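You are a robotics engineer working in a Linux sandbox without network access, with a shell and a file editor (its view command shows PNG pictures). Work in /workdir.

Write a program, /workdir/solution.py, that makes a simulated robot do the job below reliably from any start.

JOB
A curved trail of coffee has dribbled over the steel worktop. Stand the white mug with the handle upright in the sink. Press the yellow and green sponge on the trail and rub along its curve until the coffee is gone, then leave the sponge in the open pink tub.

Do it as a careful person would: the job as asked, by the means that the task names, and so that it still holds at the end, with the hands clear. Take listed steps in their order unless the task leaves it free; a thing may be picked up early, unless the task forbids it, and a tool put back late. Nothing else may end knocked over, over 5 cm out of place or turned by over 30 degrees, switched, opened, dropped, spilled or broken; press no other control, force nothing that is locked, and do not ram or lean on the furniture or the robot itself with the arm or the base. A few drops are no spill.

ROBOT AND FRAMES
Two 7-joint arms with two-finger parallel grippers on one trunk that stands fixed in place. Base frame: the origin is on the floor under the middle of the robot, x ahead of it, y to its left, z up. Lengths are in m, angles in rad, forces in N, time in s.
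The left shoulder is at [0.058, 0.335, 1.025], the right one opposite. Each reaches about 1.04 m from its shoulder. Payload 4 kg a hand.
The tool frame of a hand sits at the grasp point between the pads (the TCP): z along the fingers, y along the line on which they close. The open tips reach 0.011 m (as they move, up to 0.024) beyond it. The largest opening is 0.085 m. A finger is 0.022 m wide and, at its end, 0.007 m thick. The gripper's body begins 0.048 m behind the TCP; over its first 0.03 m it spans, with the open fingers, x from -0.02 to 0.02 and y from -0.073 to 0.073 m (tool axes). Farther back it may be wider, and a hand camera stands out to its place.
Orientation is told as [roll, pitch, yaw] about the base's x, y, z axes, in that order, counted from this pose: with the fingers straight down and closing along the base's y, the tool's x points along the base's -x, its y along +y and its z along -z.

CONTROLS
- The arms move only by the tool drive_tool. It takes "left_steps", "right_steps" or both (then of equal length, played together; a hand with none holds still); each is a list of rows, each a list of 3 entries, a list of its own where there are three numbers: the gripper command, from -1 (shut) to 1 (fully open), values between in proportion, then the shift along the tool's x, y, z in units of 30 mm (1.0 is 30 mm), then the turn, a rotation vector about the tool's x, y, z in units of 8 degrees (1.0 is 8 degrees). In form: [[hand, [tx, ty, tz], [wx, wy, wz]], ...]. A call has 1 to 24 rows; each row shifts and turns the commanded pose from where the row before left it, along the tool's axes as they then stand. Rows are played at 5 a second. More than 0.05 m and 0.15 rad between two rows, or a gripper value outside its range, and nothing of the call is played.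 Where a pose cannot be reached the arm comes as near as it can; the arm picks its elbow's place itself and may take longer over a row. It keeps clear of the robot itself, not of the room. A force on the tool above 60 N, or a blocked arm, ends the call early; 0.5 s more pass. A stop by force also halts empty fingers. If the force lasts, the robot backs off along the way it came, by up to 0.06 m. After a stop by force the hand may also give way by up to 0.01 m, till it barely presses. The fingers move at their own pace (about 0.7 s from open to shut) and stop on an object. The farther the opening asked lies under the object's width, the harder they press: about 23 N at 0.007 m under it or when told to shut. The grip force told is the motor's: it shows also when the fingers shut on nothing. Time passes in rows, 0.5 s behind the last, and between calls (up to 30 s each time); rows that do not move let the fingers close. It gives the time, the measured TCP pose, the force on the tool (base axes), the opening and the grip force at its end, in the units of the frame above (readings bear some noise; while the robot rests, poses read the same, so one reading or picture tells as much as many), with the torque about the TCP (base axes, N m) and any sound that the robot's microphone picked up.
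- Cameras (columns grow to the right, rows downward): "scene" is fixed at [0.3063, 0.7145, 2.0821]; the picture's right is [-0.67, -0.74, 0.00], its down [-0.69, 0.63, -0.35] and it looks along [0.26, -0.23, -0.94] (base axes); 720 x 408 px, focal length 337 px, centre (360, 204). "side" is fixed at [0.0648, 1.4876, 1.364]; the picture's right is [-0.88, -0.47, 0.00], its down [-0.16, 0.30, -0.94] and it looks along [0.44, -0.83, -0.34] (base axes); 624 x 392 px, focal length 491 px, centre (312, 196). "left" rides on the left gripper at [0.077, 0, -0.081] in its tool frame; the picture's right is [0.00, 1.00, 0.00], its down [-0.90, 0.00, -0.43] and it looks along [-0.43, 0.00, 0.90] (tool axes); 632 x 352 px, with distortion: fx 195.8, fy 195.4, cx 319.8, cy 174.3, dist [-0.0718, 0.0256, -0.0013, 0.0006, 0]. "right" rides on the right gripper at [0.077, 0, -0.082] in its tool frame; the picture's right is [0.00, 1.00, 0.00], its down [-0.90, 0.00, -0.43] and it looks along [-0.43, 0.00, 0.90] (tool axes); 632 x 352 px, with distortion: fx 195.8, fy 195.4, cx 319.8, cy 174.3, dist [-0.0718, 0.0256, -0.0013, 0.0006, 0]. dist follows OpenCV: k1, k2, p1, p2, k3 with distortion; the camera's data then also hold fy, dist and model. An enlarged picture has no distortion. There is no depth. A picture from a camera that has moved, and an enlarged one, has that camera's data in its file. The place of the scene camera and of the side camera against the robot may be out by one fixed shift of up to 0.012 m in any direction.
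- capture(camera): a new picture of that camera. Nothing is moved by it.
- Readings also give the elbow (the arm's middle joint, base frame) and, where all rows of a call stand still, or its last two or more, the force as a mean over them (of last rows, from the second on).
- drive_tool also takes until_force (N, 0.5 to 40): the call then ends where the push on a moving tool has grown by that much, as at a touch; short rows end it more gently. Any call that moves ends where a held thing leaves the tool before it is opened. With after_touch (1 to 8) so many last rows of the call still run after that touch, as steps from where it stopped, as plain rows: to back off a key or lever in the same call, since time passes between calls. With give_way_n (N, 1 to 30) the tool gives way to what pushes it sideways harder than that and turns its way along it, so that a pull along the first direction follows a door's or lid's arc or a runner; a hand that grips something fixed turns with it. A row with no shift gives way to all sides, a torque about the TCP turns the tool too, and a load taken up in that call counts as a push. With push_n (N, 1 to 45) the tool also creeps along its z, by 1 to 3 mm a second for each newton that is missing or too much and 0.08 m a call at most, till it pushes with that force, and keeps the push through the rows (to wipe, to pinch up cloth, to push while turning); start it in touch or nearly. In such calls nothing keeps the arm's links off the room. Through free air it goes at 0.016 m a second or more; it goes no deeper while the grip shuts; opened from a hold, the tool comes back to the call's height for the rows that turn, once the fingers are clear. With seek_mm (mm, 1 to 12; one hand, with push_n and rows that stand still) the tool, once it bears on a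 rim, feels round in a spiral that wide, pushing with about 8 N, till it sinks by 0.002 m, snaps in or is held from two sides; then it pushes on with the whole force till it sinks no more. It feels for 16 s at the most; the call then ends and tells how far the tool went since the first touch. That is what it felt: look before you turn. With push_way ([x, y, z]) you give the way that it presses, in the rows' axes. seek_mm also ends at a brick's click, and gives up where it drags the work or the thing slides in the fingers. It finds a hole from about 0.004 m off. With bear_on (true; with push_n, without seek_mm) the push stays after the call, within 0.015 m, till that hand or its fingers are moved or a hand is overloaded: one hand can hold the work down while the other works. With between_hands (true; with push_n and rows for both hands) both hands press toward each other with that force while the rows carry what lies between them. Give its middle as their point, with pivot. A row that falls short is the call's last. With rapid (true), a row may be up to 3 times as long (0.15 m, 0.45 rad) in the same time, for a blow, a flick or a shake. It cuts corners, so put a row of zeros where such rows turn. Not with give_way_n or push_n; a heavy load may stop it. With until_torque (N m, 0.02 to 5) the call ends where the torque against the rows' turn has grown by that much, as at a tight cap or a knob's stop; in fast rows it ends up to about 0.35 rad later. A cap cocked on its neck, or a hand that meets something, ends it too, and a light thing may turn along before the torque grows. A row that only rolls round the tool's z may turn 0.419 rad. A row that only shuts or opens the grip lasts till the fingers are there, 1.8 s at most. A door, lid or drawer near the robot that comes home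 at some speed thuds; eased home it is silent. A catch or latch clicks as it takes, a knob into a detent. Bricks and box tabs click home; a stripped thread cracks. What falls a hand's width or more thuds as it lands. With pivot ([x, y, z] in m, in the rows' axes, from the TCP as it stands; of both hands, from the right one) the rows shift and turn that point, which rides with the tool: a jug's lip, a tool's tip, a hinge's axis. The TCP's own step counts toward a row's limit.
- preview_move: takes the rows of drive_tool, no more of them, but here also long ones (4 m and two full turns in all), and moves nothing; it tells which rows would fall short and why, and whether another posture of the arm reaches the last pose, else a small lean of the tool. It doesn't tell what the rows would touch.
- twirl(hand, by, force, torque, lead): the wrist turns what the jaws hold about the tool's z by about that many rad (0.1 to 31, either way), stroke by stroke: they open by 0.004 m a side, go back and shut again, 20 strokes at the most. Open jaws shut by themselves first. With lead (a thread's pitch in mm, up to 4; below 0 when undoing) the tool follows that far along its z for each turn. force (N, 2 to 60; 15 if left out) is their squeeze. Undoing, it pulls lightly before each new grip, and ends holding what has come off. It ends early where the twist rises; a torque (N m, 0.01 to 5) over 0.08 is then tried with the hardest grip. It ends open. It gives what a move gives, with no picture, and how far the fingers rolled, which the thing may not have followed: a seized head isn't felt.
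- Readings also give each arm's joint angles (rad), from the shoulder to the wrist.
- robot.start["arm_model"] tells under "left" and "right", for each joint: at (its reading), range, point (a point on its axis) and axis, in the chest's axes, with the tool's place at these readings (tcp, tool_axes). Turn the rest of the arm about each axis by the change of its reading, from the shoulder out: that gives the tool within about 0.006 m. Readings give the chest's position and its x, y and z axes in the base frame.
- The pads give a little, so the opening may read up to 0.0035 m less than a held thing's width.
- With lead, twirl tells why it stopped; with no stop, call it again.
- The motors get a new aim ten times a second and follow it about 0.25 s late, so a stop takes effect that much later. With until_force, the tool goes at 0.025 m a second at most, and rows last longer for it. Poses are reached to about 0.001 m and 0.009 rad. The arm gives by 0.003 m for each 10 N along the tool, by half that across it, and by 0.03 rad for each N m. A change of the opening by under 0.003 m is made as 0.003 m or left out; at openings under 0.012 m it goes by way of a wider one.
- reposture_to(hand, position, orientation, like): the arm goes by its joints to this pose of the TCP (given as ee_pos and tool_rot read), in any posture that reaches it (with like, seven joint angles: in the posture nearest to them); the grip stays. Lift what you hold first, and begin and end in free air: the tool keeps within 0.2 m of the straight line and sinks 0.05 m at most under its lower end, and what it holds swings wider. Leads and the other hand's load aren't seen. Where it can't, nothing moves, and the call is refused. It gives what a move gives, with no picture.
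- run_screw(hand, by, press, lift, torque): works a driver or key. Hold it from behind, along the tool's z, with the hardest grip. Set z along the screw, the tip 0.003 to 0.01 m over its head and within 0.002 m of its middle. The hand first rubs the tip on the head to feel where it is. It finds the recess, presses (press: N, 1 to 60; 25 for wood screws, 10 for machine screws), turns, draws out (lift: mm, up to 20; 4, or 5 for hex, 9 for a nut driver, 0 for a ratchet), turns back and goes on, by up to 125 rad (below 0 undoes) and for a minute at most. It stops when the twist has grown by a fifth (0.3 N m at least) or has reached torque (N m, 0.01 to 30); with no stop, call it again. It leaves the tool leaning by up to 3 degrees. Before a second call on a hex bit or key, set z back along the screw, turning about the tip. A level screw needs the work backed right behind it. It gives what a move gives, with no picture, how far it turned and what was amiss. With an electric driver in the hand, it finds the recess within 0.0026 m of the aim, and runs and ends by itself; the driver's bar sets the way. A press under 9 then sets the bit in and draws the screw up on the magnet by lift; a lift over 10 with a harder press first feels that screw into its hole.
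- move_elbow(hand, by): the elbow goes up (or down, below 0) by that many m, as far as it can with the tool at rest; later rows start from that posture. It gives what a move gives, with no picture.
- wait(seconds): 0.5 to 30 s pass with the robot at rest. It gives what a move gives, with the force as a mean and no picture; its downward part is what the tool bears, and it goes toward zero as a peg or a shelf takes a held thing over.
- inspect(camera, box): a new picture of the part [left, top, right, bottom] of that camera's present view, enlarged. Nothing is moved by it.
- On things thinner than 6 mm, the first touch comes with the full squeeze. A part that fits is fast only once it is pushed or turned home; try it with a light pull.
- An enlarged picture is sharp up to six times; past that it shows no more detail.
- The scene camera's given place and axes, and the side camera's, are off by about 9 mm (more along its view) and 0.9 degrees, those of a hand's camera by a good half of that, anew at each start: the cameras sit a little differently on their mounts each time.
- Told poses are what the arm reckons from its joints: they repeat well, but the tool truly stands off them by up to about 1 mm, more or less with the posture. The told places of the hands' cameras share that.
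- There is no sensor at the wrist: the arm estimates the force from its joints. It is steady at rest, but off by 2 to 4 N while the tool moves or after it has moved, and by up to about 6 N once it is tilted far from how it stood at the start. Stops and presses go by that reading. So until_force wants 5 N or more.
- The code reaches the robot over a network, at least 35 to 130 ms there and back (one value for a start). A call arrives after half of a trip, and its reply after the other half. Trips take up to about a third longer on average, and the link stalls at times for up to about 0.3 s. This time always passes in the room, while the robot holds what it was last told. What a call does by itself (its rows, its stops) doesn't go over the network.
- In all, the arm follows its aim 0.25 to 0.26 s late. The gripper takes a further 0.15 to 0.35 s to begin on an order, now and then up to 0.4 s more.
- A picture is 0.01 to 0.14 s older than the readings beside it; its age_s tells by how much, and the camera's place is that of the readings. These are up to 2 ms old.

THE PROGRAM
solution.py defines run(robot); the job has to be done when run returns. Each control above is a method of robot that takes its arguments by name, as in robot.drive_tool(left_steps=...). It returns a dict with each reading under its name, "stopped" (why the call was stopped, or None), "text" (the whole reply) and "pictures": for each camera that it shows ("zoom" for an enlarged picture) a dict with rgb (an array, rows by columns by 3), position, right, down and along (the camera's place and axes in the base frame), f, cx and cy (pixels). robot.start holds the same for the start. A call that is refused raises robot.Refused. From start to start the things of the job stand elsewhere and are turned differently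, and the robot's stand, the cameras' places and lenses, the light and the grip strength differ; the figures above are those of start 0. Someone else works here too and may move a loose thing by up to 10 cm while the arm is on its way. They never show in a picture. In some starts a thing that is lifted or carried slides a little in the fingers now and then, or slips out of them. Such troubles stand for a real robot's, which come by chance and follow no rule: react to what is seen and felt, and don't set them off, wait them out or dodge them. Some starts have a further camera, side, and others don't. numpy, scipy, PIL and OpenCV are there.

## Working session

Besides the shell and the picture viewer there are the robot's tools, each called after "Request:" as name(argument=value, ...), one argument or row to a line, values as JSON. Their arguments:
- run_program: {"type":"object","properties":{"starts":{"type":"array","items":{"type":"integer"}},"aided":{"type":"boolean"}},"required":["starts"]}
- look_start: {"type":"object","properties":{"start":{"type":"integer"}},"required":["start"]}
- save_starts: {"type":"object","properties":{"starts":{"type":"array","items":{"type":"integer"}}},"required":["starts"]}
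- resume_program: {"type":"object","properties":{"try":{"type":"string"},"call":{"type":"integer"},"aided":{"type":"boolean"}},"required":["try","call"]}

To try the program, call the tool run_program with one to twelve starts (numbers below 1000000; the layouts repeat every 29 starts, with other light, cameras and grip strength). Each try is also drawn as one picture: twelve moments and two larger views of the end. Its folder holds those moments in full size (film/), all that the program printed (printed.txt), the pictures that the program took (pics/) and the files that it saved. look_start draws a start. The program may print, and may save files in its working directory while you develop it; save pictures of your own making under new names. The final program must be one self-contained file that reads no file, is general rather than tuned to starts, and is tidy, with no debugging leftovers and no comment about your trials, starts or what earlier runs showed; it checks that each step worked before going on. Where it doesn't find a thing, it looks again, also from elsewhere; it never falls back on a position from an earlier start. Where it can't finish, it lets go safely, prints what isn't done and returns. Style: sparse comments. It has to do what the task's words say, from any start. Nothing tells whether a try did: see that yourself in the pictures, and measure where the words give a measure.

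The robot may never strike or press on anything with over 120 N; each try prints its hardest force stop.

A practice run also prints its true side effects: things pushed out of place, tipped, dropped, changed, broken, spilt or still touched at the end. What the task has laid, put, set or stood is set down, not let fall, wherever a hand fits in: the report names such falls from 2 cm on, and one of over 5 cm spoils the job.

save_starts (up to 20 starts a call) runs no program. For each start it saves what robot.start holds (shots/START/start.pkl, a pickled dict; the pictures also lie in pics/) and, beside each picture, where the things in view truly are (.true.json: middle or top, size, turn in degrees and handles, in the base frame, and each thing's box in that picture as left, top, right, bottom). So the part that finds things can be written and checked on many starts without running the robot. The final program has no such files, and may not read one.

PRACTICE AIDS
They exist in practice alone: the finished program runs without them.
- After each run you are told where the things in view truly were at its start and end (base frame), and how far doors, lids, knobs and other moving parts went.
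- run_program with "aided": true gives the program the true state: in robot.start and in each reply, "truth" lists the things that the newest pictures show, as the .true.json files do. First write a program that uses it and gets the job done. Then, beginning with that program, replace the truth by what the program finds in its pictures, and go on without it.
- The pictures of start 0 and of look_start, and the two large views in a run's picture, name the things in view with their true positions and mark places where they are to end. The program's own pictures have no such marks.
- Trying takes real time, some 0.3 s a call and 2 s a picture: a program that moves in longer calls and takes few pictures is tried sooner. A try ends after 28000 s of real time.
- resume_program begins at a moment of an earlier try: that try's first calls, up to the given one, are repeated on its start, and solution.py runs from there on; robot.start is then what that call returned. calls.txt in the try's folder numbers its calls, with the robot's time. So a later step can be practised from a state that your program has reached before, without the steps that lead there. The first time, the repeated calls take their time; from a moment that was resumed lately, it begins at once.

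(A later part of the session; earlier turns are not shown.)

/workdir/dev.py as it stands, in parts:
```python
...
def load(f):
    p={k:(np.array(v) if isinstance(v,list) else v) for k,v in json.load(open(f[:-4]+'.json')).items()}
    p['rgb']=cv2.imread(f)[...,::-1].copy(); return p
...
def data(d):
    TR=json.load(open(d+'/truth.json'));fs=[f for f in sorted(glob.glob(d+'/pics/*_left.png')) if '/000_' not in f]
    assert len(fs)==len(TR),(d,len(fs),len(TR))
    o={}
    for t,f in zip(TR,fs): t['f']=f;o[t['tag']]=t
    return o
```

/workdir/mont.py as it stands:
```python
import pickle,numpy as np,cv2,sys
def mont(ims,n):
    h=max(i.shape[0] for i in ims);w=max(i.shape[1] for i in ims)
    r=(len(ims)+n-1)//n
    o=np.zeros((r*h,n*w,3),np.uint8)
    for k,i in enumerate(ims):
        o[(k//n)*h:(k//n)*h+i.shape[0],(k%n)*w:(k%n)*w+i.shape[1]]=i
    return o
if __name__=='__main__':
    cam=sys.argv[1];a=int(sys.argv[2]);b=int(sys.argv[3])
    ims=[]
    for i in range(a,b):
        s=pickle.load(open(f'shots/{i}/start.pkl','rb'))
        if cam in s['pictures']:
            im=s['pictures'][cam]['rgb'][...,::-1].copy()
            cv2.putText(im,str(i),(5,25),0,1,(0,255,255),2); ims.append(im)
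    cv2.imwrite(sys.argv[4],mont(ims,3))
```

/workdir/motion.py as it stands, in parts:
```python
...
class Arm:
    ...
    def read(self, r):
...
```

View /workdir/v/m.png

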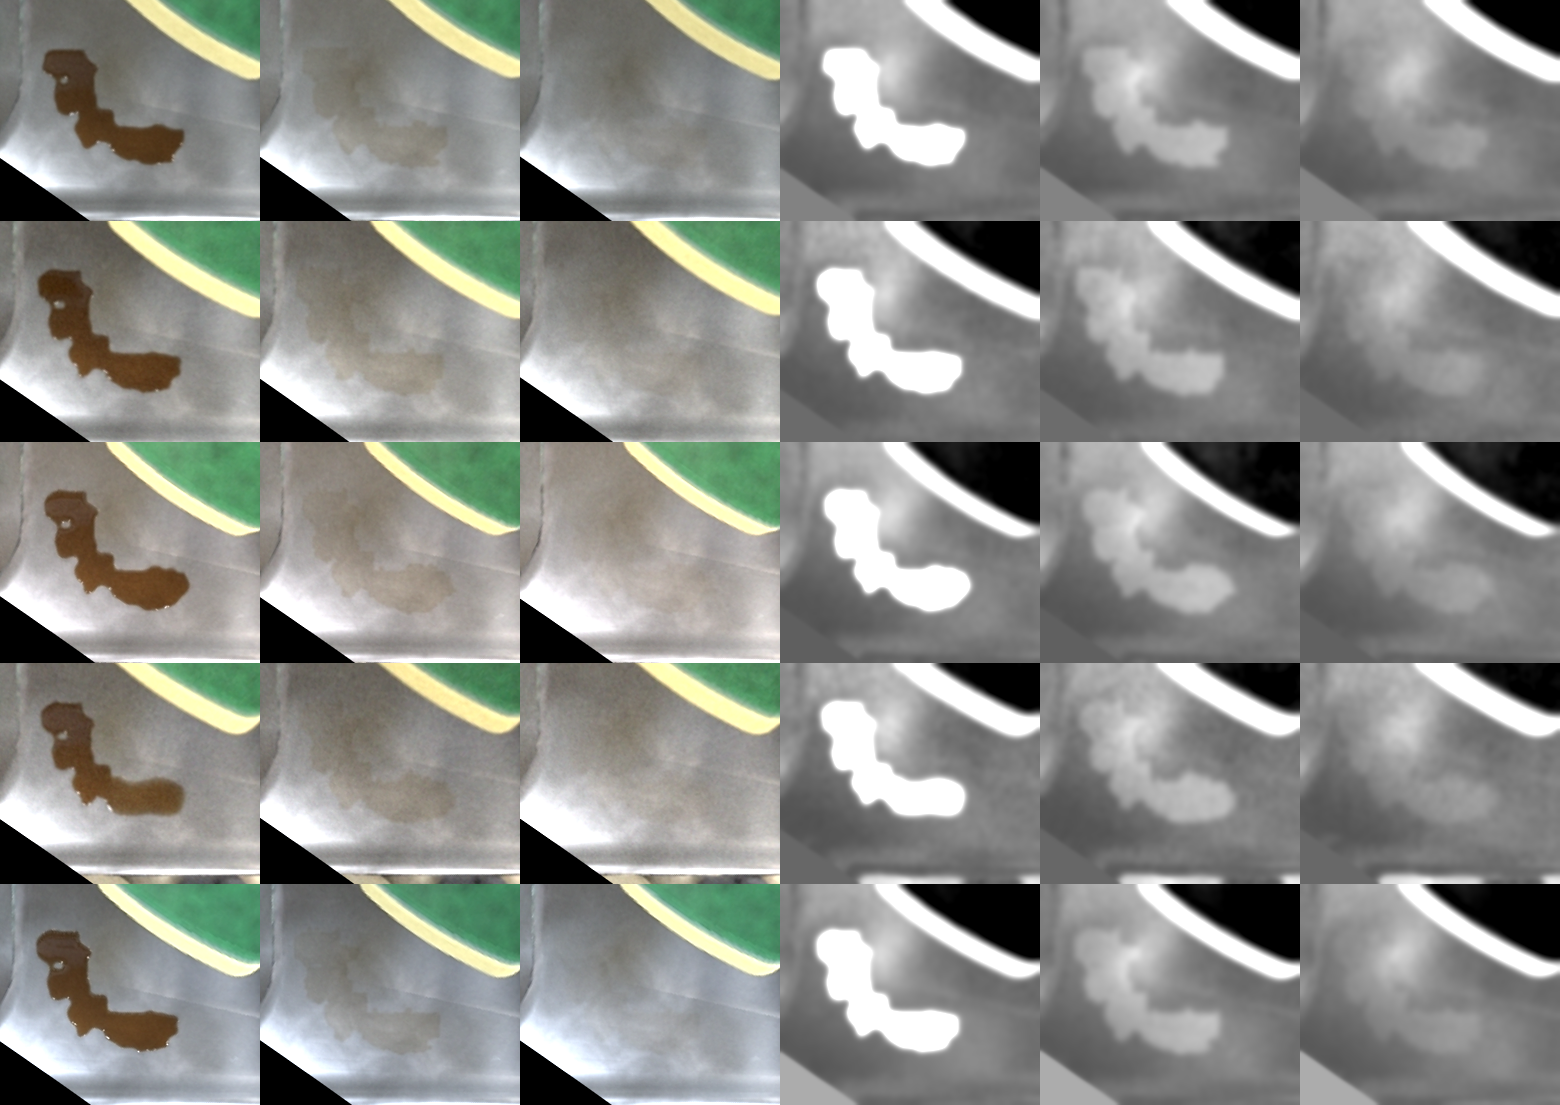

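```bash
cd /workdir; mkdir -p src; cat > src/0_head.py <<'E'
"""Stand the mug in the sink, wipe up the coffee with the sponge, leave the sponge in the tub."""
import cv2
import numpy as np
from scipy import ndimage
from scipy.spatial.transform import Rotation

# Sizes of the furniture and the things, in m. Their places come from the hand camera.
WORKTOP = 0.86
SINK_FLOOR = WORKTOP - 0.175
SINK_FROM_DRAIN = np.array([[-0.29, -0.39], [0.10, 0.39]])
MUG_RADIUS, MUG_HEIGHT, MUG_WALL = 0.04, 0.10, 0.005
SPONGE_LENGTH, SPONGE_WIDTH, SPONGE_HEIGHT = 0.09, 0.06, 0.032
TUB_RADIUS, TUB_HEIGHT = 0.103, 0.126

UP = np.array([0.0, 0.0, 1.0])
rad = np.radians
norm = np.linalg.norm


class GiveUp(Exception):
    pass


def unit(angle):
    return np.array([np.cos(angle), np.sin(angle)])


def at(xy, z):
    return np.array([xy[0], xy[1], z])


def wrap(angle):
    return (angle + np.pi) % (2 * np.pi) - np.pi


E
cat > src/1_vision.py <<'E'
class Grid:
    """A level square of cells; rows run along x, columns along y."""

    def __init__(self, centre, half, cell):
        self.cell = cell
        self.origin = np.asarray(centre)[:2] - half
        self.shape = (int(2 * half / cell) + 1,) * 2
        self.xy = self.place(np.moveaxis(np.indices(self.shape), 0, -1))

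    def place(self, index):
        return self.origin + np.asarray(index) * self.cell

    def peak(self, score):
        index = np.unravel_index(np.argmax(score), score.shape)
        return self.place(index), float(score[index])

    def shifted(self, image, by):
        move = np.float32([[1, 0, -by[1] / self.cell], [0, 1, -by[0] / self.cell]])
        return cv2.warpAffine(image, move, self.shape, borderMode=cv2.BORDER_REPLICATE)

    def disc(self, radius):
        size = 2 * int(round(radius / self.cell)) + 1
        return cv2.getStructuringElement(cv2.MORPH_ELLIPSE, (size, size))


class View:
    """A hand camera picture as log colours, balanced on the grey steel."""

    def __init__(self, picture):
        self.camera = picture
        logs = np.log(picture['rgb'].astype(np.float32) + 6)
        sample = cv2.blur(logs, (5, 5))[::4, ::4].reshape(-1, 3)
        sample = sample[(sample[:, 1] > np.log(45)) & (sample[:, 1] < np.log(200))]
        tint = sample - sample.mean(1, keepdims=True)
        cast = np.zeros(3, np.float32)
        for limit in (0.2, 0.12, 0.08):
            grey = norm(tint - cast, axis=1) < limit
            if grey.any():
                cast = np.median(tint[grey], axis=0)
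        self.logs = logs - cast

    def sample(self, xy, z):
        """The log colours at places on a level plane, and which of them are in the picture."""
        c = self.camera
        ray = np.dstack([xy, np.full(xy.shape[:2], z)]) - c['position']
        depth = np.maximum(ray @ c['along'], 1e-3)
        x, y = ray @ c['right'] / depth, ray @ c['down'] / depth
        r2 = np.minimum(x * x + y * y, 9)
        k1, k2, p1, p2, k3 = c.get('dist', np.zeros(5))
        gain = 1 + r2 * (k1 + r2 * (k2 + r2 * k3))
        u = c['cx'] + c['f'] * (x * gain + 2 * p1 * x * y + p2 * (r2 + 2 * x * x))
        v = c['cy'] + c.get('fy', c['f']) * (y * gain + p1 * (r2 + 2 * y * y) + 2 * p2 * x * y)
        rows, columns = self.logs.shape[:2]
        seen = (r2 < 9) & (u >= 0) & (u <= columns - 1) & (v >= 0) & (v <= rows - 1)
        u, v = (np.where(seen, a, -9).astype(np.float32) for a in (u, v))
        return cv2.remap(self.logs, u, v, cv2.INTER_LINEAR, borderValue=(4.2,) * 3), seen


def whiteness(logs):
    return logs.mean(2) - 2 * np.maximum(np.ptp(logs, axis=2) - 0.12, 0)


def agree(grid, scores):
    """The best place over several views, which may differ by a few mm."""
    if len(scores) > 1:
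        scores = [0.9 * cv2.dilate(s, grid.disc(0.004)) + 0.1 * s for s in scores]
    return grid.peak(np.mean(scores, axis=0))


def rim_score(view, grid, z):
    logs, _ = view.sample(grid.xy, z)
    white = whiteness(logs)
    grey = np.clip((0.3 - np.ptp(logs, axis=2)) / 0.1, 0, 1)
    radius = MUG_RADIUS - MUG_WALL / 2
    total = 0
    for angle in rad(np.arange(0, 360, 10)):
        inner, rim, outer = (grid.shifted(white, (radius + d) * unit(angle)) for d in (-0.006, 0, 0.006))
        ridge = np.clip((rim - outer) / 0.25, -0.5, 1) + np.clip((rim - inner) / 0.15, -0.5, 1)
        total = total + ridge * grid.shifted(grey, radius * unit(angle))
    return total / 72


def find_mug(views, near, half, floor):
    """The middle of the rim of a mug that stands on this floor, or None."""
    grid = Grid(near, half + MUG_RADIUS, 0.0015)
    top = floor + MUG_HEIGHT
    scores = [np.max([rim_score(v, grid, top + dz) for dz in (-0.006, 0, 0.006)], axis=0) for v in views]
    middle, score = agree(grid, scores)
    DBG['mug'] = score
    return middle if score > 0.45 else None


def find_handle(views, middle, floor):
    angles = rad(np.arange(0, 360, 4))
    out = unit(angles).T[:, None]
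    across = unit(angles + np.pi / 2).T[:, None]
    line = middle + out * np.linspace(0.048, 0.072, 9)[None, :, None]
    total = 0
    for view in views:
        ridges = []
        for drop in (0.01, 0.02):
            left, bar, right = (whiteness(view.sample(line + d * across, floor + MUG_HEIGHT - drop)[0])
                                for d in (-0.012, 0, 0.012))
            ridges.append(np.clip(bar - np.maximum(left, right), -0.1, 0.4).mean(1))
        total = total + np.max(ridges, axis=0)
    DBG['handle'] = total.max() / len(views)
    return angles[np.argmax(ndimage.gaussian_filter1d(total, 1, mode='wrap'))]


def blobs(mask):
    labels, count = ndimage.label(mask)
    return [labels == k for k in 1 + np.flatnonzero(np.bincount(labels.ravel(), minlength=count + 1)[1:] > 100)]


def find_sponge(view, near, half, top):
    """The middle of the sponge's upper face and the angle of its long side, or None."""
    grid = Grid(near, half + SPONGE_LENGTH / 2, 0.001)
    r, g, b = cv2.split(cv2.GaussianBlur(view.sample(grid.xy, top)[0], (0, 0), 1.2))
    green = (g - r > 0.35) & (g - b > 0.25)
    yellow = (g - b > 0.35) & (abs(g - r - 0.0) < 0.18)
    found = []
    for mask in (green, yellow):
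        for blob in blobs(cv2.morphologyEx(mask.astype(np.uint8), cv2.MORPH_OPEN, grid.disc(0.005))):
            cells = np.argwhere(blob)
            middle, sides, angle = cv2.minAreaRect(cells.astype(np.float32))
            width, length = np.sort(sides) * grid.cell
            misfit = abs(length / SPONGE_LENGTH - 1) + abs(width / SPONGE_WIDTH - 1)
            if misfit < 0.45 and len(cells) > 0.7 * sides[0] * sides[1]:
                found.append((misfit, grid.place(middle), rad(angle + (90 if sides[0] < sides[1] else 0))))
        if found:
            DBG['sponge'] = min(f[0] for f in found)
            return min(found, key=lambda f: f[0])[1:]
    return None


def tub_score(view, grid, z):
    logs, seen = view.sample(grid.xy, z)
    r, g, b = cv2.split(logs)
    pink = (np.clip((r - g - 0.1) / 0.1, 0, 1) * (g - b < 0.5 * (r - g)) * seen).astype(np.float32)
    total = 0
    for angle in rad(np.arange(0, 360, 8)):
        inner, outer = ((TUB_RADIUS + d) * unit(angle) for d in (-0.004, 0.004))
        step = grid.shifted(logs, inner) - grid.shifted(logs, outer)
        total = total + grid.shifted(pink, inner) * (0.2 + 0.8 * np.minimum(np.abs(step).max(2) / 0.2, 1))
    return total / 45


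def find_tub(views, near, half):
    """The middle of the pink rim at the tub's height, or None; the flat lid is too small there."""
    grid = Grid(near, half + TUB_RADIUS, 0.0025)
    top = WORKTOP + TUB_HEIGHT
    scores = [np.max([tub_score(v, grid, top + dz) for dz in (-0.005, 0, 0.005)], axis=0) for v in views]
    middle, score = agree(grid, scores)
    DBG['tub'] = score
    return middle if score > 0.45 else None


def drain_score(view, grid):
    light = view.sample(grid.xy, SINK_FLOOR)[0].mean(2)
    holes = cv2.morphologyEx(cv2.GaussianBlur(light, (0, 0), 0.7), cv2.MORPH_BLACKHAT, grid.disc(0.006))
    holes = np.minimum(holes, 0.3)
    offset = np.moveaxis(np.indices((81, 81)) - 40, 0, -1) * grid.cell
    radius, angle = norm(offset, axis=2), np.arctan2(offset[..., 1], offset[..., 0])
    sectors = []
    for middle in rad(np.arange(0, 360, 60)):
        sector = abs(wrap(angle - middle)) < rad(40)
        rings = sector & ((abs(radius - 0.018) < 0.003) | (abs(radius - 0.036) < 0.003))
        plain = sector & (radius > 0.044) & (radius < 0.058)
        sectors.append(cv2.filter2D(holes, -1, rings / rings.sum() - 1.5 * plain / plain.sum()))
    return np.min(sectors, axis=0)


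def find_drain(views, near, half):
    grid = Grid(near, half, 0.002)
    middle, score = agree(grid, [drain_score(v, grid) for v in views])
    DBG['drain'] = score
    return middle if score > 0.012 else None


def sink_room(views, drain):
    """For each cell of the sink's floor, the distance to the nearest dish or wall."""
    grid = Grid(drain, 0.42, 0.003)
    low, high = drain + SINK_FROM_DRAIN
    inside = ((grid.xy > low) & (grid.xy < high)).all(2)
    taken, looks = 0, 0
    for view in views:
        logs, seen = view.sample(grid.xy, SINK_FLOOR)
        light = logs.mean(2) - np.median(logs.mean(2)[inside & seen])
        odd = (light > 0.45) | ((light > 0.1) & (np.ptp(logs, axis=2) > 0.15))
        odd = cv2.morphologyEx(odd.astype(np.uint8), cv2.MORPH_OPEN, grid.disc(0.006))
        taken, looks = taken + (odd & seen), looks + seen
    free = inside & (taken < looks)
    return grid, ndimage.distance_transform_edt(free) * grid.cell


def find_trail(view, near, half):
    """A grid on the worktop and the cells that the coffee covers, or None."""
    grid = Grid(near, half, 0.001)
    logs, seen = view.sample(grid.xy, WORKTOP)
    logs = cv2.GaussianBlur(logs, (0, 0), 1.5)
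    r, g, b = cv2.split(logs)
    light = logs.mean(2)
    darker = cv2.morphologyEx(light, cv2.MORPH_BLACKHAT, np.ones((61, 61), np.uint8))
    brown = seen & (r - b > 0.2) & (r - g > 0.12) & (g - b > 0.15 * (r - g)) & (darker > 0.2)
    brown = cv2.morphologyEx(brown.astype(np.uint8), cv2.MORPH_OPEN, grid.disc(0.002))
    best, best_score = None, 0.0006
    for blob in blobs(cv2.morphologyEx(brown, cv2.MORPH_CLOSE, grid.disc(0.008))):
        near_by, around = (cv2.dilate(blob.astype(np.uint8), grid.disc(d)) > 0 for d in (0.005, 0.015))
        steel = np.mean(np.ptp(logs[around & ~near_by], axis=1) < 0.17)
        score = blob.sum() * grid.cell ** 2 * steel
        if steel > 0.45 and score > best_score:
            best, best_score = blob, score
    DBG['trail'] = best_score
    return None if best is None else (grid, best)


def centre_line(points):
    """Places along the middle of the trail from end to end."""
    middle = points.mean(0)
    axes = np.linalg.eigh(np.cov(points.T))[1][:, ::-1]
    along, across = ((points - middle) @ axes).T
    curve = np.polyfit(along, across, 3)
    steps = np.linspace(*np.percentile(along, [1.5, 98.5]), 8)
    return middle + np.c_[steps, np.polyval(curve, steps)] @ axes.T


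def stain_left(view, grid, trail):
    """How much browner the trail is than the steel beside it, in its worst quarter."""
    r, _, b = cv2.split(view.sample(grid.xy, WORKTOP)[0])
    depth = (ndimage.distance_transform_edt(trail) - ndimage.distance_transform_edt(~trail)) * grid.cell
    inside, outside = ((abs(depth - d) < 0.0025).astype(np.float32) for d in (0.005, -0.005))
    means = [cv2.GaussianBlur((r - b) * band, (0, 0), 5) / (cv2.GaussianBlur(band, (0, 0), 5) + 1e-6)
             for band in (inside, outside)]
    outline = abs(depth) < 0.0011
    step = (means[0] - means[1])[outline]
    line = centre_line(grid.xy[trail])
    order = np.argsort(grid.xy[outline] @ (line[-1] - line[0]))
    DBG['parts'] = np.round([part.mean() for part in np.array_split(step[order], 4)], 3)
    return max(part.mean() for part in np.array_split(step[order], 4))


E
cat > ev.py <<'E'
from dev import *
import time,sys
DBG={}
exec(open('src/0_head.py').read());exec(open('src/1_vision.py').read())
def body(t): return np.array(t['centre'][:2])-0.0195*unit(rad(t['yaw']))
def e(a,b): return 'None' if a is None else '%.0f,%.0f'%tuple((a-np.array(b)[:2])*1000)
if __name__=='__main__':
 for d in sorted(glob.glob('runs/005_*')):
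    D=data(d);V={k:View(load(t['f'])) for k,t in D.items()};c=np.array([0.64,0.33]);o=[d[9:]]
    w=sys.argv[1]
    if w=='mug':
      for ks,half in [(['s1','s2'],.25),(['s1'],.25),(['s2'],.25),(['mpre'],.12),(['mpre2'],.05),(['mshut'],.02),(['mdone'],.1),(['s3'],.25),(['t0'],.25)]:
        T=D[ks[0]]['T']['mug'];fl=SINK_FLOOR if ks==['mdone'] else WORKTOP
        m=find_mug([V[k] for k in ks],c if half>.2 else body(T),half,fl)
        o.append('%s %.2f %s'%('+'.join(ks),DBG['mug'],e(m,body(T))))
        if m is not None and ks[-1] in('s2','mpre'): o.append('h%.0f/%.2f'%(np.degrees(wrap(find_handle([V[k] for k in ks],m,fl)-rad(T['yaw']))),DBG['handle']))
    if w=='sponge':
      for k in 's1 s2 s3 spre sup mpre b2 t0'.split():
        T=D[k]['T']['sponge'];s=find_sponge(V[k],c,.25 if k!='b2' else .35,T['top_z'] if k in('sup','b2') else .892)
        cc=np.array(T['corners']);l=max([cc[j]-cc[j-1] for j in range(2)],key=np.linalg.norm)
        o.append(k+(' None' if s is None else ' %.2f %s a%.0f'%(DBG['sponge'],e(s[0],T['centre']),np.degrees(wrap(2*(s[1]-np.arctan2(l[1],l[0])))/2))))
    if w=='tub':
      for ks in [['s1','s2'],['s1'],['s2'],['b0'],['b1'],['b2'],['k1']]:
        m=find_tub([V[k] for k in ks],[.7,.25],.3);o.append('%s %.2f %s'%('+'.join(ks),DBG['tub'],e(m,D[ks[0]]['T']['washing tub']['centre'])))
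    if w=='drain':
      for ks in [['k1','k2'],['k1'],['k2'],['s1'],['mdone'],['spre'],['b1']]:
        m=find_drain([V[k] for k in ks],[.7,.7],.45);o.append('%s %.3f %s'%('+'.join(ks),DBG['drain'],e(m,np.array(D['s1']['T']['sink']['top'])+[.085,0,0])))
    if w=='trail':
      of=np.array(D['s1']['T']['sink']['top'][:2])-[0.715,0.85]
      for k in 's1 s2 s3 t1 t2 t0'.split():
        t=find_trail(V[k],c,.3);o.append(k+(' None' if t is None else ' %.1f %s'%(DBG['trail']*1e4,e(t[0].xy[t[1]].mean(0),of+[.545,.345]))))
      for k in 't0 t1 t2'.split(): stain_left(V[k],*t);o.append(str(DBG['parts']))
    print(' | '.join(o))
E
time python ev.py mug; python ev.py sponge
```

```text
start1 | s1+s2 0.87 -5,0 | h-1/0.38 | s1 0.82 -8,3 | s2 0.92 -8,-1 | h-113/0.40 | mpre 0.92 -3,2 | h-1/0.38 | mpre2 0.45 None | mshut 0.37 None | mdone 0.20 None | s3 0.83 -6,2 | t0 0.62 26,248
start11 | s1+s2 0.69 -2,-1 | h1/0.14 | s1 0.71 -68,284 | s2 0.81 -6,-1 | h169/0.06 | mpre 0.92 -3,1 | h5/0.40 | mpre2 0.63 0,3 | mshut 0.58 0,3 | mdone 1.00 -2,-1 | s3 0.63 -67,-301 | t0 0.50 -20,-340
start17 | s1+s2 0.93 7,1 | h2/0.32 | s1 0.89 6,9 | s2 1.00 7,-0 | h2/0.39 | mpre 0.90 -7,-6 | h6/0.35 | mpre2 0.80 -6,-2 | mshut 0.67 -6,0 | mdone 1.00 -6,-10 | s3 0.70 -67,-294 | t0 0.54 -22,-336
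start2 | s1+s2 0.79 -1,-2 | h0/0.32 | s1 0.77 -43,301 | s2 0.87 -2,-2 | h0/0.31 | mpre 0.93 -7,5 | h0/0.38 | mpre2 0.77 -6,2 | mshut 0.58 -5,-3 | mdone 1.00 -8,-1 | s3 0.74 -45,-300 | t0 0.61 -24,-341
start21 | s1+s2 0.69 1,0 | h4/0.34 | s1 0.72 -65,296 | s2 0.79 -3,0 | h0/0.32 | mpre 0.91 -4,4 | h0/0.40 | mpre2 0.80 -6,6 | mshut 0.60 0,5 | mdone 1.00 -3,1 | s3 0.67 -66,-297 | t0 0.62 -20,-337
start22 | s1+s2 0.69 -6,2 | h0/0.29 | s1 0.78 -67,302 | s2 0.85 -6,4 | h0/0.25 | mpre 0.89 0,1 | h0/0.40 | mpre2 0.70 2,3 | mshut 0.55 4,-2 | mdone 1.00 1,-2 | s3 0.71 -64,-294 | t0 0.73 -20,-333
start3 | s1+s2 0.72 -4,4 | h0/0.29 | s1 0.75 -66,304 | s2 0.89 -7,4 | h0/0.27 | mpre 0.72 3,5 | h0/0.38 | mpre2 0.73 3,4 | mshut 0.75 3,4 | mdone 0.35 None | s3 0.76 -66,296 | t0 0.66 -21,256
start4 | s1+s2 0.82 -7,3 | h0/0.30 | s1 0.75 -10,6 | s2 0.89 -7,3 | h0/0.30 | mpre 0.89 3,4 | h0/0.40 | mpre2 0.77 5,6 | mshut 0.54 5,3 | mdone 1.00 2,7 | s3 0.72 -45,-318 | t0 0.70 -22,-333
start5 | s1+s2 0.74 -8,-3 | h-41/0.09 | s1 0.73 -50,279 | s2 0.81 -7,-3 | h75/0.17 | mpre 0.88 -3,1 | h3/0.39 | mpre2 0.48 -1,2 | mshut 0.58 -2,0 | mdone 1.00 -0,4 | s3 0.71 -65,-294 | t0 0.75 -19,-331
start6 | s1+s2 0.79 -9,4 | h2/0.37 | s1 0.71 -33,298 | s2 0.90 -9,4 | h2/0.40 | mpre 0.84 5,-1 | h2/0.38 | mpre2 0.55 5,0 | mshut 0.56 7,-5 | mdone 0.98 4,1 | s3 0.73 -75,-299 | t0 0.58 -28,-337
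start8 | s1+s2 0.97 -2,-2 | h-4/0.29 | s1 0.94 -3,1 | s2 1.00 -2,-5 | h0/0.37 | mpre 0.94 0,4 | h4/0.37 | mpre2 0.74 2,3 | mshut 0.69 1,5 | mdone 0.99 -2,1 | s3 0.70 -55,-338 | t0 0.54 -34,-354
start9 | s1+s2 0.60 -7,-5 | h-2/0.36 | s1 0.76 -64,280 | s2 0.71 -61,211 | h-138/0.22 | mpre 0.59 2,2 | h-2/0.37 | mpre2 0.42 None | mshut 0.39 None | mdone 0.33 None | s3 0.77 -8,277 | t0 0.63 16,239
start1 | s1 0.03 -4,-0 a0 | s2 0.03 -5,-3 a0 | s3 0.03 -5,-1 a0 | spre 0.04 -1,2 a0 | sup 0.11 -1,7 a0 | mpre 0.03 -1,-0 a1 | b2 0.02 0,2 a-0 | t0 None
start11 | s1 0.00 0,-4 a-0 | s2 0.03 -2,-6 a-1 | s3 0.02 -1,-4 a-1 | spre 0.02 -1,0 a0 | sup None | mpre 0.04 -3,-0 a1 | b2 0.01 -3,3 a1 | t0 None
start17 | s1 0.06 3,4 a1 | s2 0.04 1,-1 a1 | s3 0.08 1,3 a0 | spre 0.01 1,-4 a0 | sup 0.18 1,4 a1 | mpre None | b2 0.03 -9,0 a1 | t0 None
start2 | s1 0.02 -1,-4 a-1 | s2 0.01 -1,-7 a-1 | s3 0.01 -1,-5 a0 | spre 0.01 -5,3 a-0 | sup 0.44 16,1 a3 | mpre 0.06 -6,1 a-1 | b2 0.01 -3,6 a1 | t0 None
start21 | s1 0.07 -4,1 a0 | s2 0.06 -4,-3 a0 | s3 0.08 -6,1 a0 | spre 0.03 -4,2 a0 | sup 0.27 -4,11 a0 | mpre 0.03 -4,-1 a0 | b2 0.00 1,5 a1 | t0 None
start22 | s1 0.03 -6,1 a0 | s2 0.03 -3,1 a0 | s3 0.04 -5,1 a0 | spre 0.08 -0,2 a0 | sup 0.07 -1,7 a-1 | mpre 0.03 0,-2 a0 | b2 0.04 -1,-3 a-0 | t0 None
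start3 | s1 0.02 -4,2 a2 | s2 0.02 -5,-1 a-0 | s3 0.02 -5,2 a1 | spre 0.00 5,-5 a1 | sup 0.36 21,-8 a7 | mpre 0.06 7,-2 a-0 | b2 0.04 3,-6 a-0 | t0 None
start4 | s1 0.03 -5,2 a-1 | s2 0.05 -3,1 a-1 | s3 0.03 -5,2 a-1 | spre 0.05 -6,3 a-2 | sup None | mpre 0.07 6,2 a-2 | b2 0.05 6,-1 a0 | t0 None
start5 | s1 0.01 -6,-5 a0 | s2 0.00 -3,-3 a0 | s3 0.02 -6,-4 a0 | spre 0.11 -3,0 a0 | sup 0.01 -5,5 a0 | mpre 0.11 2,2 a-1 | b2 0.09 1,2 a-0 | t0 None
start6 | s1 0.06 -8,3 a0 | s2 0.01 -10,4 a0 | s3 0.06 -9,4 a0 | spre 0.07 2,5 a0 | sup None | mpre 0.07 6,0 a0 | b2 0.06 5,-4 a0 | t0 None
start8 | s1 0.02 -5,-6 a-1 | s2 0.01 -5,-9 a0 | s3 0.02 -5,-5 a0 | spre 0.02 -4,2 a-0 | sup 0.24 -9,10 a-11 | mpre 0.02 -5,-1 a-1 | b2 0.02 1,1 a-0 | t0 None
start9 | s1 0.11 -3,-6 a-0 | s2 0.11 -4,1 a-1 | s3 0.11 -3,-4 a0 | spre 0.23 -1,-1 a0 | sup None | mpre 0.16 5,9 a0 | b2 0.15 8,2 a-0 | t0 None
real	0m50.765s
user	0m44.476s
sys	0m5.683s
```

```bash
cd /workdir; time python ev.py tub; python ev.py drain; python ev.py trail
```

```text
start1 | s1+s2 0.63 -3,2 | s1 0.49 -1,-8 | s2 0.80 12,2 | b0 0.44 None | b1 0.65 -1,2 | b2 0.82 2,-0 | k1 0.23 None
start11 | s1+s2 0.55 -3,-0 | s1 0.41 None | s2 0.72 5,5 | b0 0.37 None | b1 0.75 -5,5 | b2 0.87 -2,4 | k1 0.19 None
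start17 | s1+s2 0.57 2,12 | s1 0.46 2,12 | s2 0.69 9,5 | b0 0.38 None | b1 0.76 -11,-0 | b2 0.90 -9,-1 | k1 0.19 None
start2 | s1+s2 0.60 -3,-0 | s1 0.57 -3,-0 | s2 0.63 -6,-0 | b0 0.40 None | b1 0.81 -6,5 | b2 0.97 -5,5 | k1 0.25 None
start21 | s1+s2 0.64 -3,7 | s1 0.42 None | s2 0.88 -5,5 | b0 0.37 None | b1 0.76 -1,5 | b2 0.86 0,4 | k1 0.21 None
start22 | s1+s2 0.60 -5,2 | s1 0.35 None | s2 0.87 -5,2 | b0 0.34 None | b1 0.76 -3,-3 | b2 0.89 -2,-4 | k1 0.17 None
start3 | s1+s2 0.56 -3,7 | s1 0.32 None | s2 0.81 -5,12 | b0 0.34 None | b1 0.78 5,-8 | b2 0.87 3,-6 | k1 0.18 None
start4 | s1+s2 0.61 -8,7 | s1 0.40 None | s2 0.83 -3,7 | b0 0.40 None | b1 0.61 7,-3 | b2 0.76 7,-3 | k1 0.22 None
start5 | s1+s2 0.63 -13,-3 | s1 0.39 None | s2 0.87 -13,-3 | b0 0.34 None | b1 0.71 2,-0 | b2 0.84 2,2 | k1 0.17 None
start6 | s1+s2 0.58 -3,7 | s1 0.37 None | s2 0.82 -3,10 | b0 0.33 None | b1 0.70 7,-5 | b2 0.85 7,-3 | k1 0.18 None
start8 | s1+s2 0.59 -8,-3 | s1 0.41 None | s2 0.77 -8,-3 | b0 0.42 None | b1 0.65 -1,-0 | b2 0.80 0,2 | k1 0.28 None
start9 | s1+s2 0.46 -1,-10 | s1 0.47 -6,-30 | s2 0.61 32,-10 | b0 0.36 None | b1 0.57 -6,10 | b2 0.77 -1,12 | k1 0.21 None
start1 | k1+k2 0.084 10,6 | k1 0.081 8,6 | k2 0.088 10,6 | s1 0.081 8,-2 | mdone 0.100 8,2 | spre 0.008 None | b1 0.098 10,4
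start11 | k1+k2 0.095 4,2 | k1 0.093 4,2 | k2 0.098 4,2 | s1 0.060 10,-10 | mdone 0.111 6,-0 | spre 0.033 -150,-4 | b1 0.037 -224,-600
start17 | k1+k2 0.099 -2,-12 | k1 0.099 -2,-12 | k2 0.102 -0,-10 | s1 0.072 16,2 | mdone 0.100 2,-8 | spre 0.011 None | b1 0.122 -4,-24
start2 | k1+k2 0.102 2,6 | k1 0.104 4,6 | k2 0.102 2,4 | s1 0.101 6,-8 | mdone 0.120 2,2 | spre 0.029 -10,-0 | b1 0.099 10,16
start21 | k1+k2 0.067 8,2 | k1 0.064 6,-0 | k2 0.072 8,4 | s1 0.037 12,-0 | mdone 0.095 6,2 | spre 0.010 None | b1 0.101 10,-14
start22 | k1+k2 0.124 12,-4 | k1 0.124 12,-4 | k2 0.123 12,-4 | s1 0.118 14,6 | mdone 0.101 14,-4 | spre 0.010 None | b1 0.123 14,-4
start3 | k1+k2 0.118 20,-2 | k1 0.112 20,-4 | k2 0.125 20,-2 | s1 0.120 8,4 | mdone 0.113 20,-4 | spre 0.132 10,-14 | b1 0.141 10,-30
start4 | k1+k2 0.084 18,8 | k1 0.091 20,8 | k2 0.077 18,6 | s1 0.075 12,4 | mdone 0.093 18,6 | spre 0.116 12,8 | b1 0.108 24,4
start5 | k1+k2 0.081 16,2 | k1 0.084 18,6 | k2 0.085 16,2 | s1 0.078 14,2 | mdone 0.077 14,2 | spre 0.006 None | b1 0.040 40,-20
start6 | k1+k2 0.095 18,6 | k1 0.102 18,8 | k2 0.092 20,6 | s1 0.112 -0,4 | mdone 0.092 20,6 | spre 0.008 None | b1 0.084 10,4
start8 | k1+k2 0.119 6,-0 | k1 0.122 6,-0 | k2 0.115 6,2 | s1 0.121 8,-12 | mdone 0.117 6,2 | spre 0.007 None | b1 0.124 14,2
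start9 | k1+k2 0.075 18,10 | k1 0.081 20,14 | k2 0.082 18,8 | s1 0.115 10,2 | mdone 0.059 20,8 | spre 0.032 -550,-600 | b1 0.077 24,42
start1 | s1 62.3 3,15 | s2 62.9 2,15 | s3 63.0 2,15 | t1 None | t2 None | t0 63.7 1,16 | [0.792 0.752 0.611 0.601] | [0.066 0.068 0.043 0.052] | [0.026 0.026 0.014 0.012]
start11 | s1 47.8 1,11 | s2 48.0 0,11 | s3 47.1 1,11 | t1 None | t2 None | t0 56.6 -2,9 | [0.717 0.693 0.484 0.388] | [0.07  0.071 0.034 0.051] | [0.031 0.028 0.006 0.02 ]
start17 | s1 60.5 13,22 | s2 51.3 17,28 | s3 60.7 12,18 | t1 None | t2 None | t0 62.1 12,14 | [0.543 0.61  0.575 0.515] | [0.018 0.059 0.047 0.05 ] | [0.014 0.025 0.007 0.009]
start2 | s1 54.6 5,12 | s2 55.0 4,12 | s3 54.6 4,12 | t1 None | t2 None | t0 63.7 2,11 | [0.801 0.773 0.602 0.563] | [0.065 0.069 0.047 0.057] | [0.029 0.023 0.008 0.016]
start21 | s1 60.9 6,17 | s2 62.6 6,15 | s3 61.0 6,17 | t1 None | t2 None | t0 62.7 5,14 | [0.773 0.776 0.721 0.808] | [0.065 0.067 0.047 0.052] | [0.018 0.021 0.007 0.012]
start22 | s1 64.4 1,17 | s2 65.3 3,20 | s3 65.3 1,17 | t1 None | t2 None | t0 66.8 1,18 | [0.787 0.761 0.64  0.569] | [0.072 0.067 0.049 0.048] | [0.028 0.025 0.011 0.015]
start3 | s1 54.8 3,18 | s2 54.9 2,17 | s3 54.7 3,18 | t1 17.6 -28,-33 | t2 None | t0 64.3 4,17 | [0.809 0.777 0.629 0.571] | [0.566 0.186 0.053 0.053] | [0.059 0.037 0.011 0.014]
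start4 | s1 48.9 -6,17 | s2 50.6 -3,18 | s3 49.2 -6,17 | t1 None | t2 None | t0 57.5 -5,18 | [0.685 0.659 0.455 0.362] | [0.065 0.065 0.03  0.045] | [0.027 0.027 0.002 0.014]
start5 | s1 64.9 -1,12 | s2 66.3 1,18 | s3 65.2 -1,14 | t1 None | t2 None | t0 67.5 -2,16 | [0.808 0.778 0.639 0.694] | [0.068 0.067 0.05  0.056] | [0.03  0.026 0.014 0.011]
start6 | s1 65.2 -1,16 | s2 65.4 -2,20 | s3 65.0 -1,18 | t1 None | t2 None | t0 66.9 -2,19 | [0.818 0.794 0.664 0.599] | [0.071 0.07  0.051 0.053] | [0.028 0.023 0.011 0.011]
start8 | s1 61.2 2,13 | s2 47.6 11,25 | s3 64.4 0,8 | t1 None | t2 None | t0 66.6 -0,8 | [0.79  0.767 0.629 0.601] | [0.064 0.068 0.051 0.051] | [0.031 0.027 0.015 0.018]
start9 | s1 59.7 -5,9 | s2 60.2 -4,18 | s3 60.5 -5,10 | t1 None | t2 None | t0 68.7 -6,17 | [0.745 0.705 0.572 0.53 ] | [0.071 0.067 0.043 0.054] | [0.028 0.025 0.01  0.018]
real	2m7.022s
user	1m53.276s
sys	0m12.812s
```

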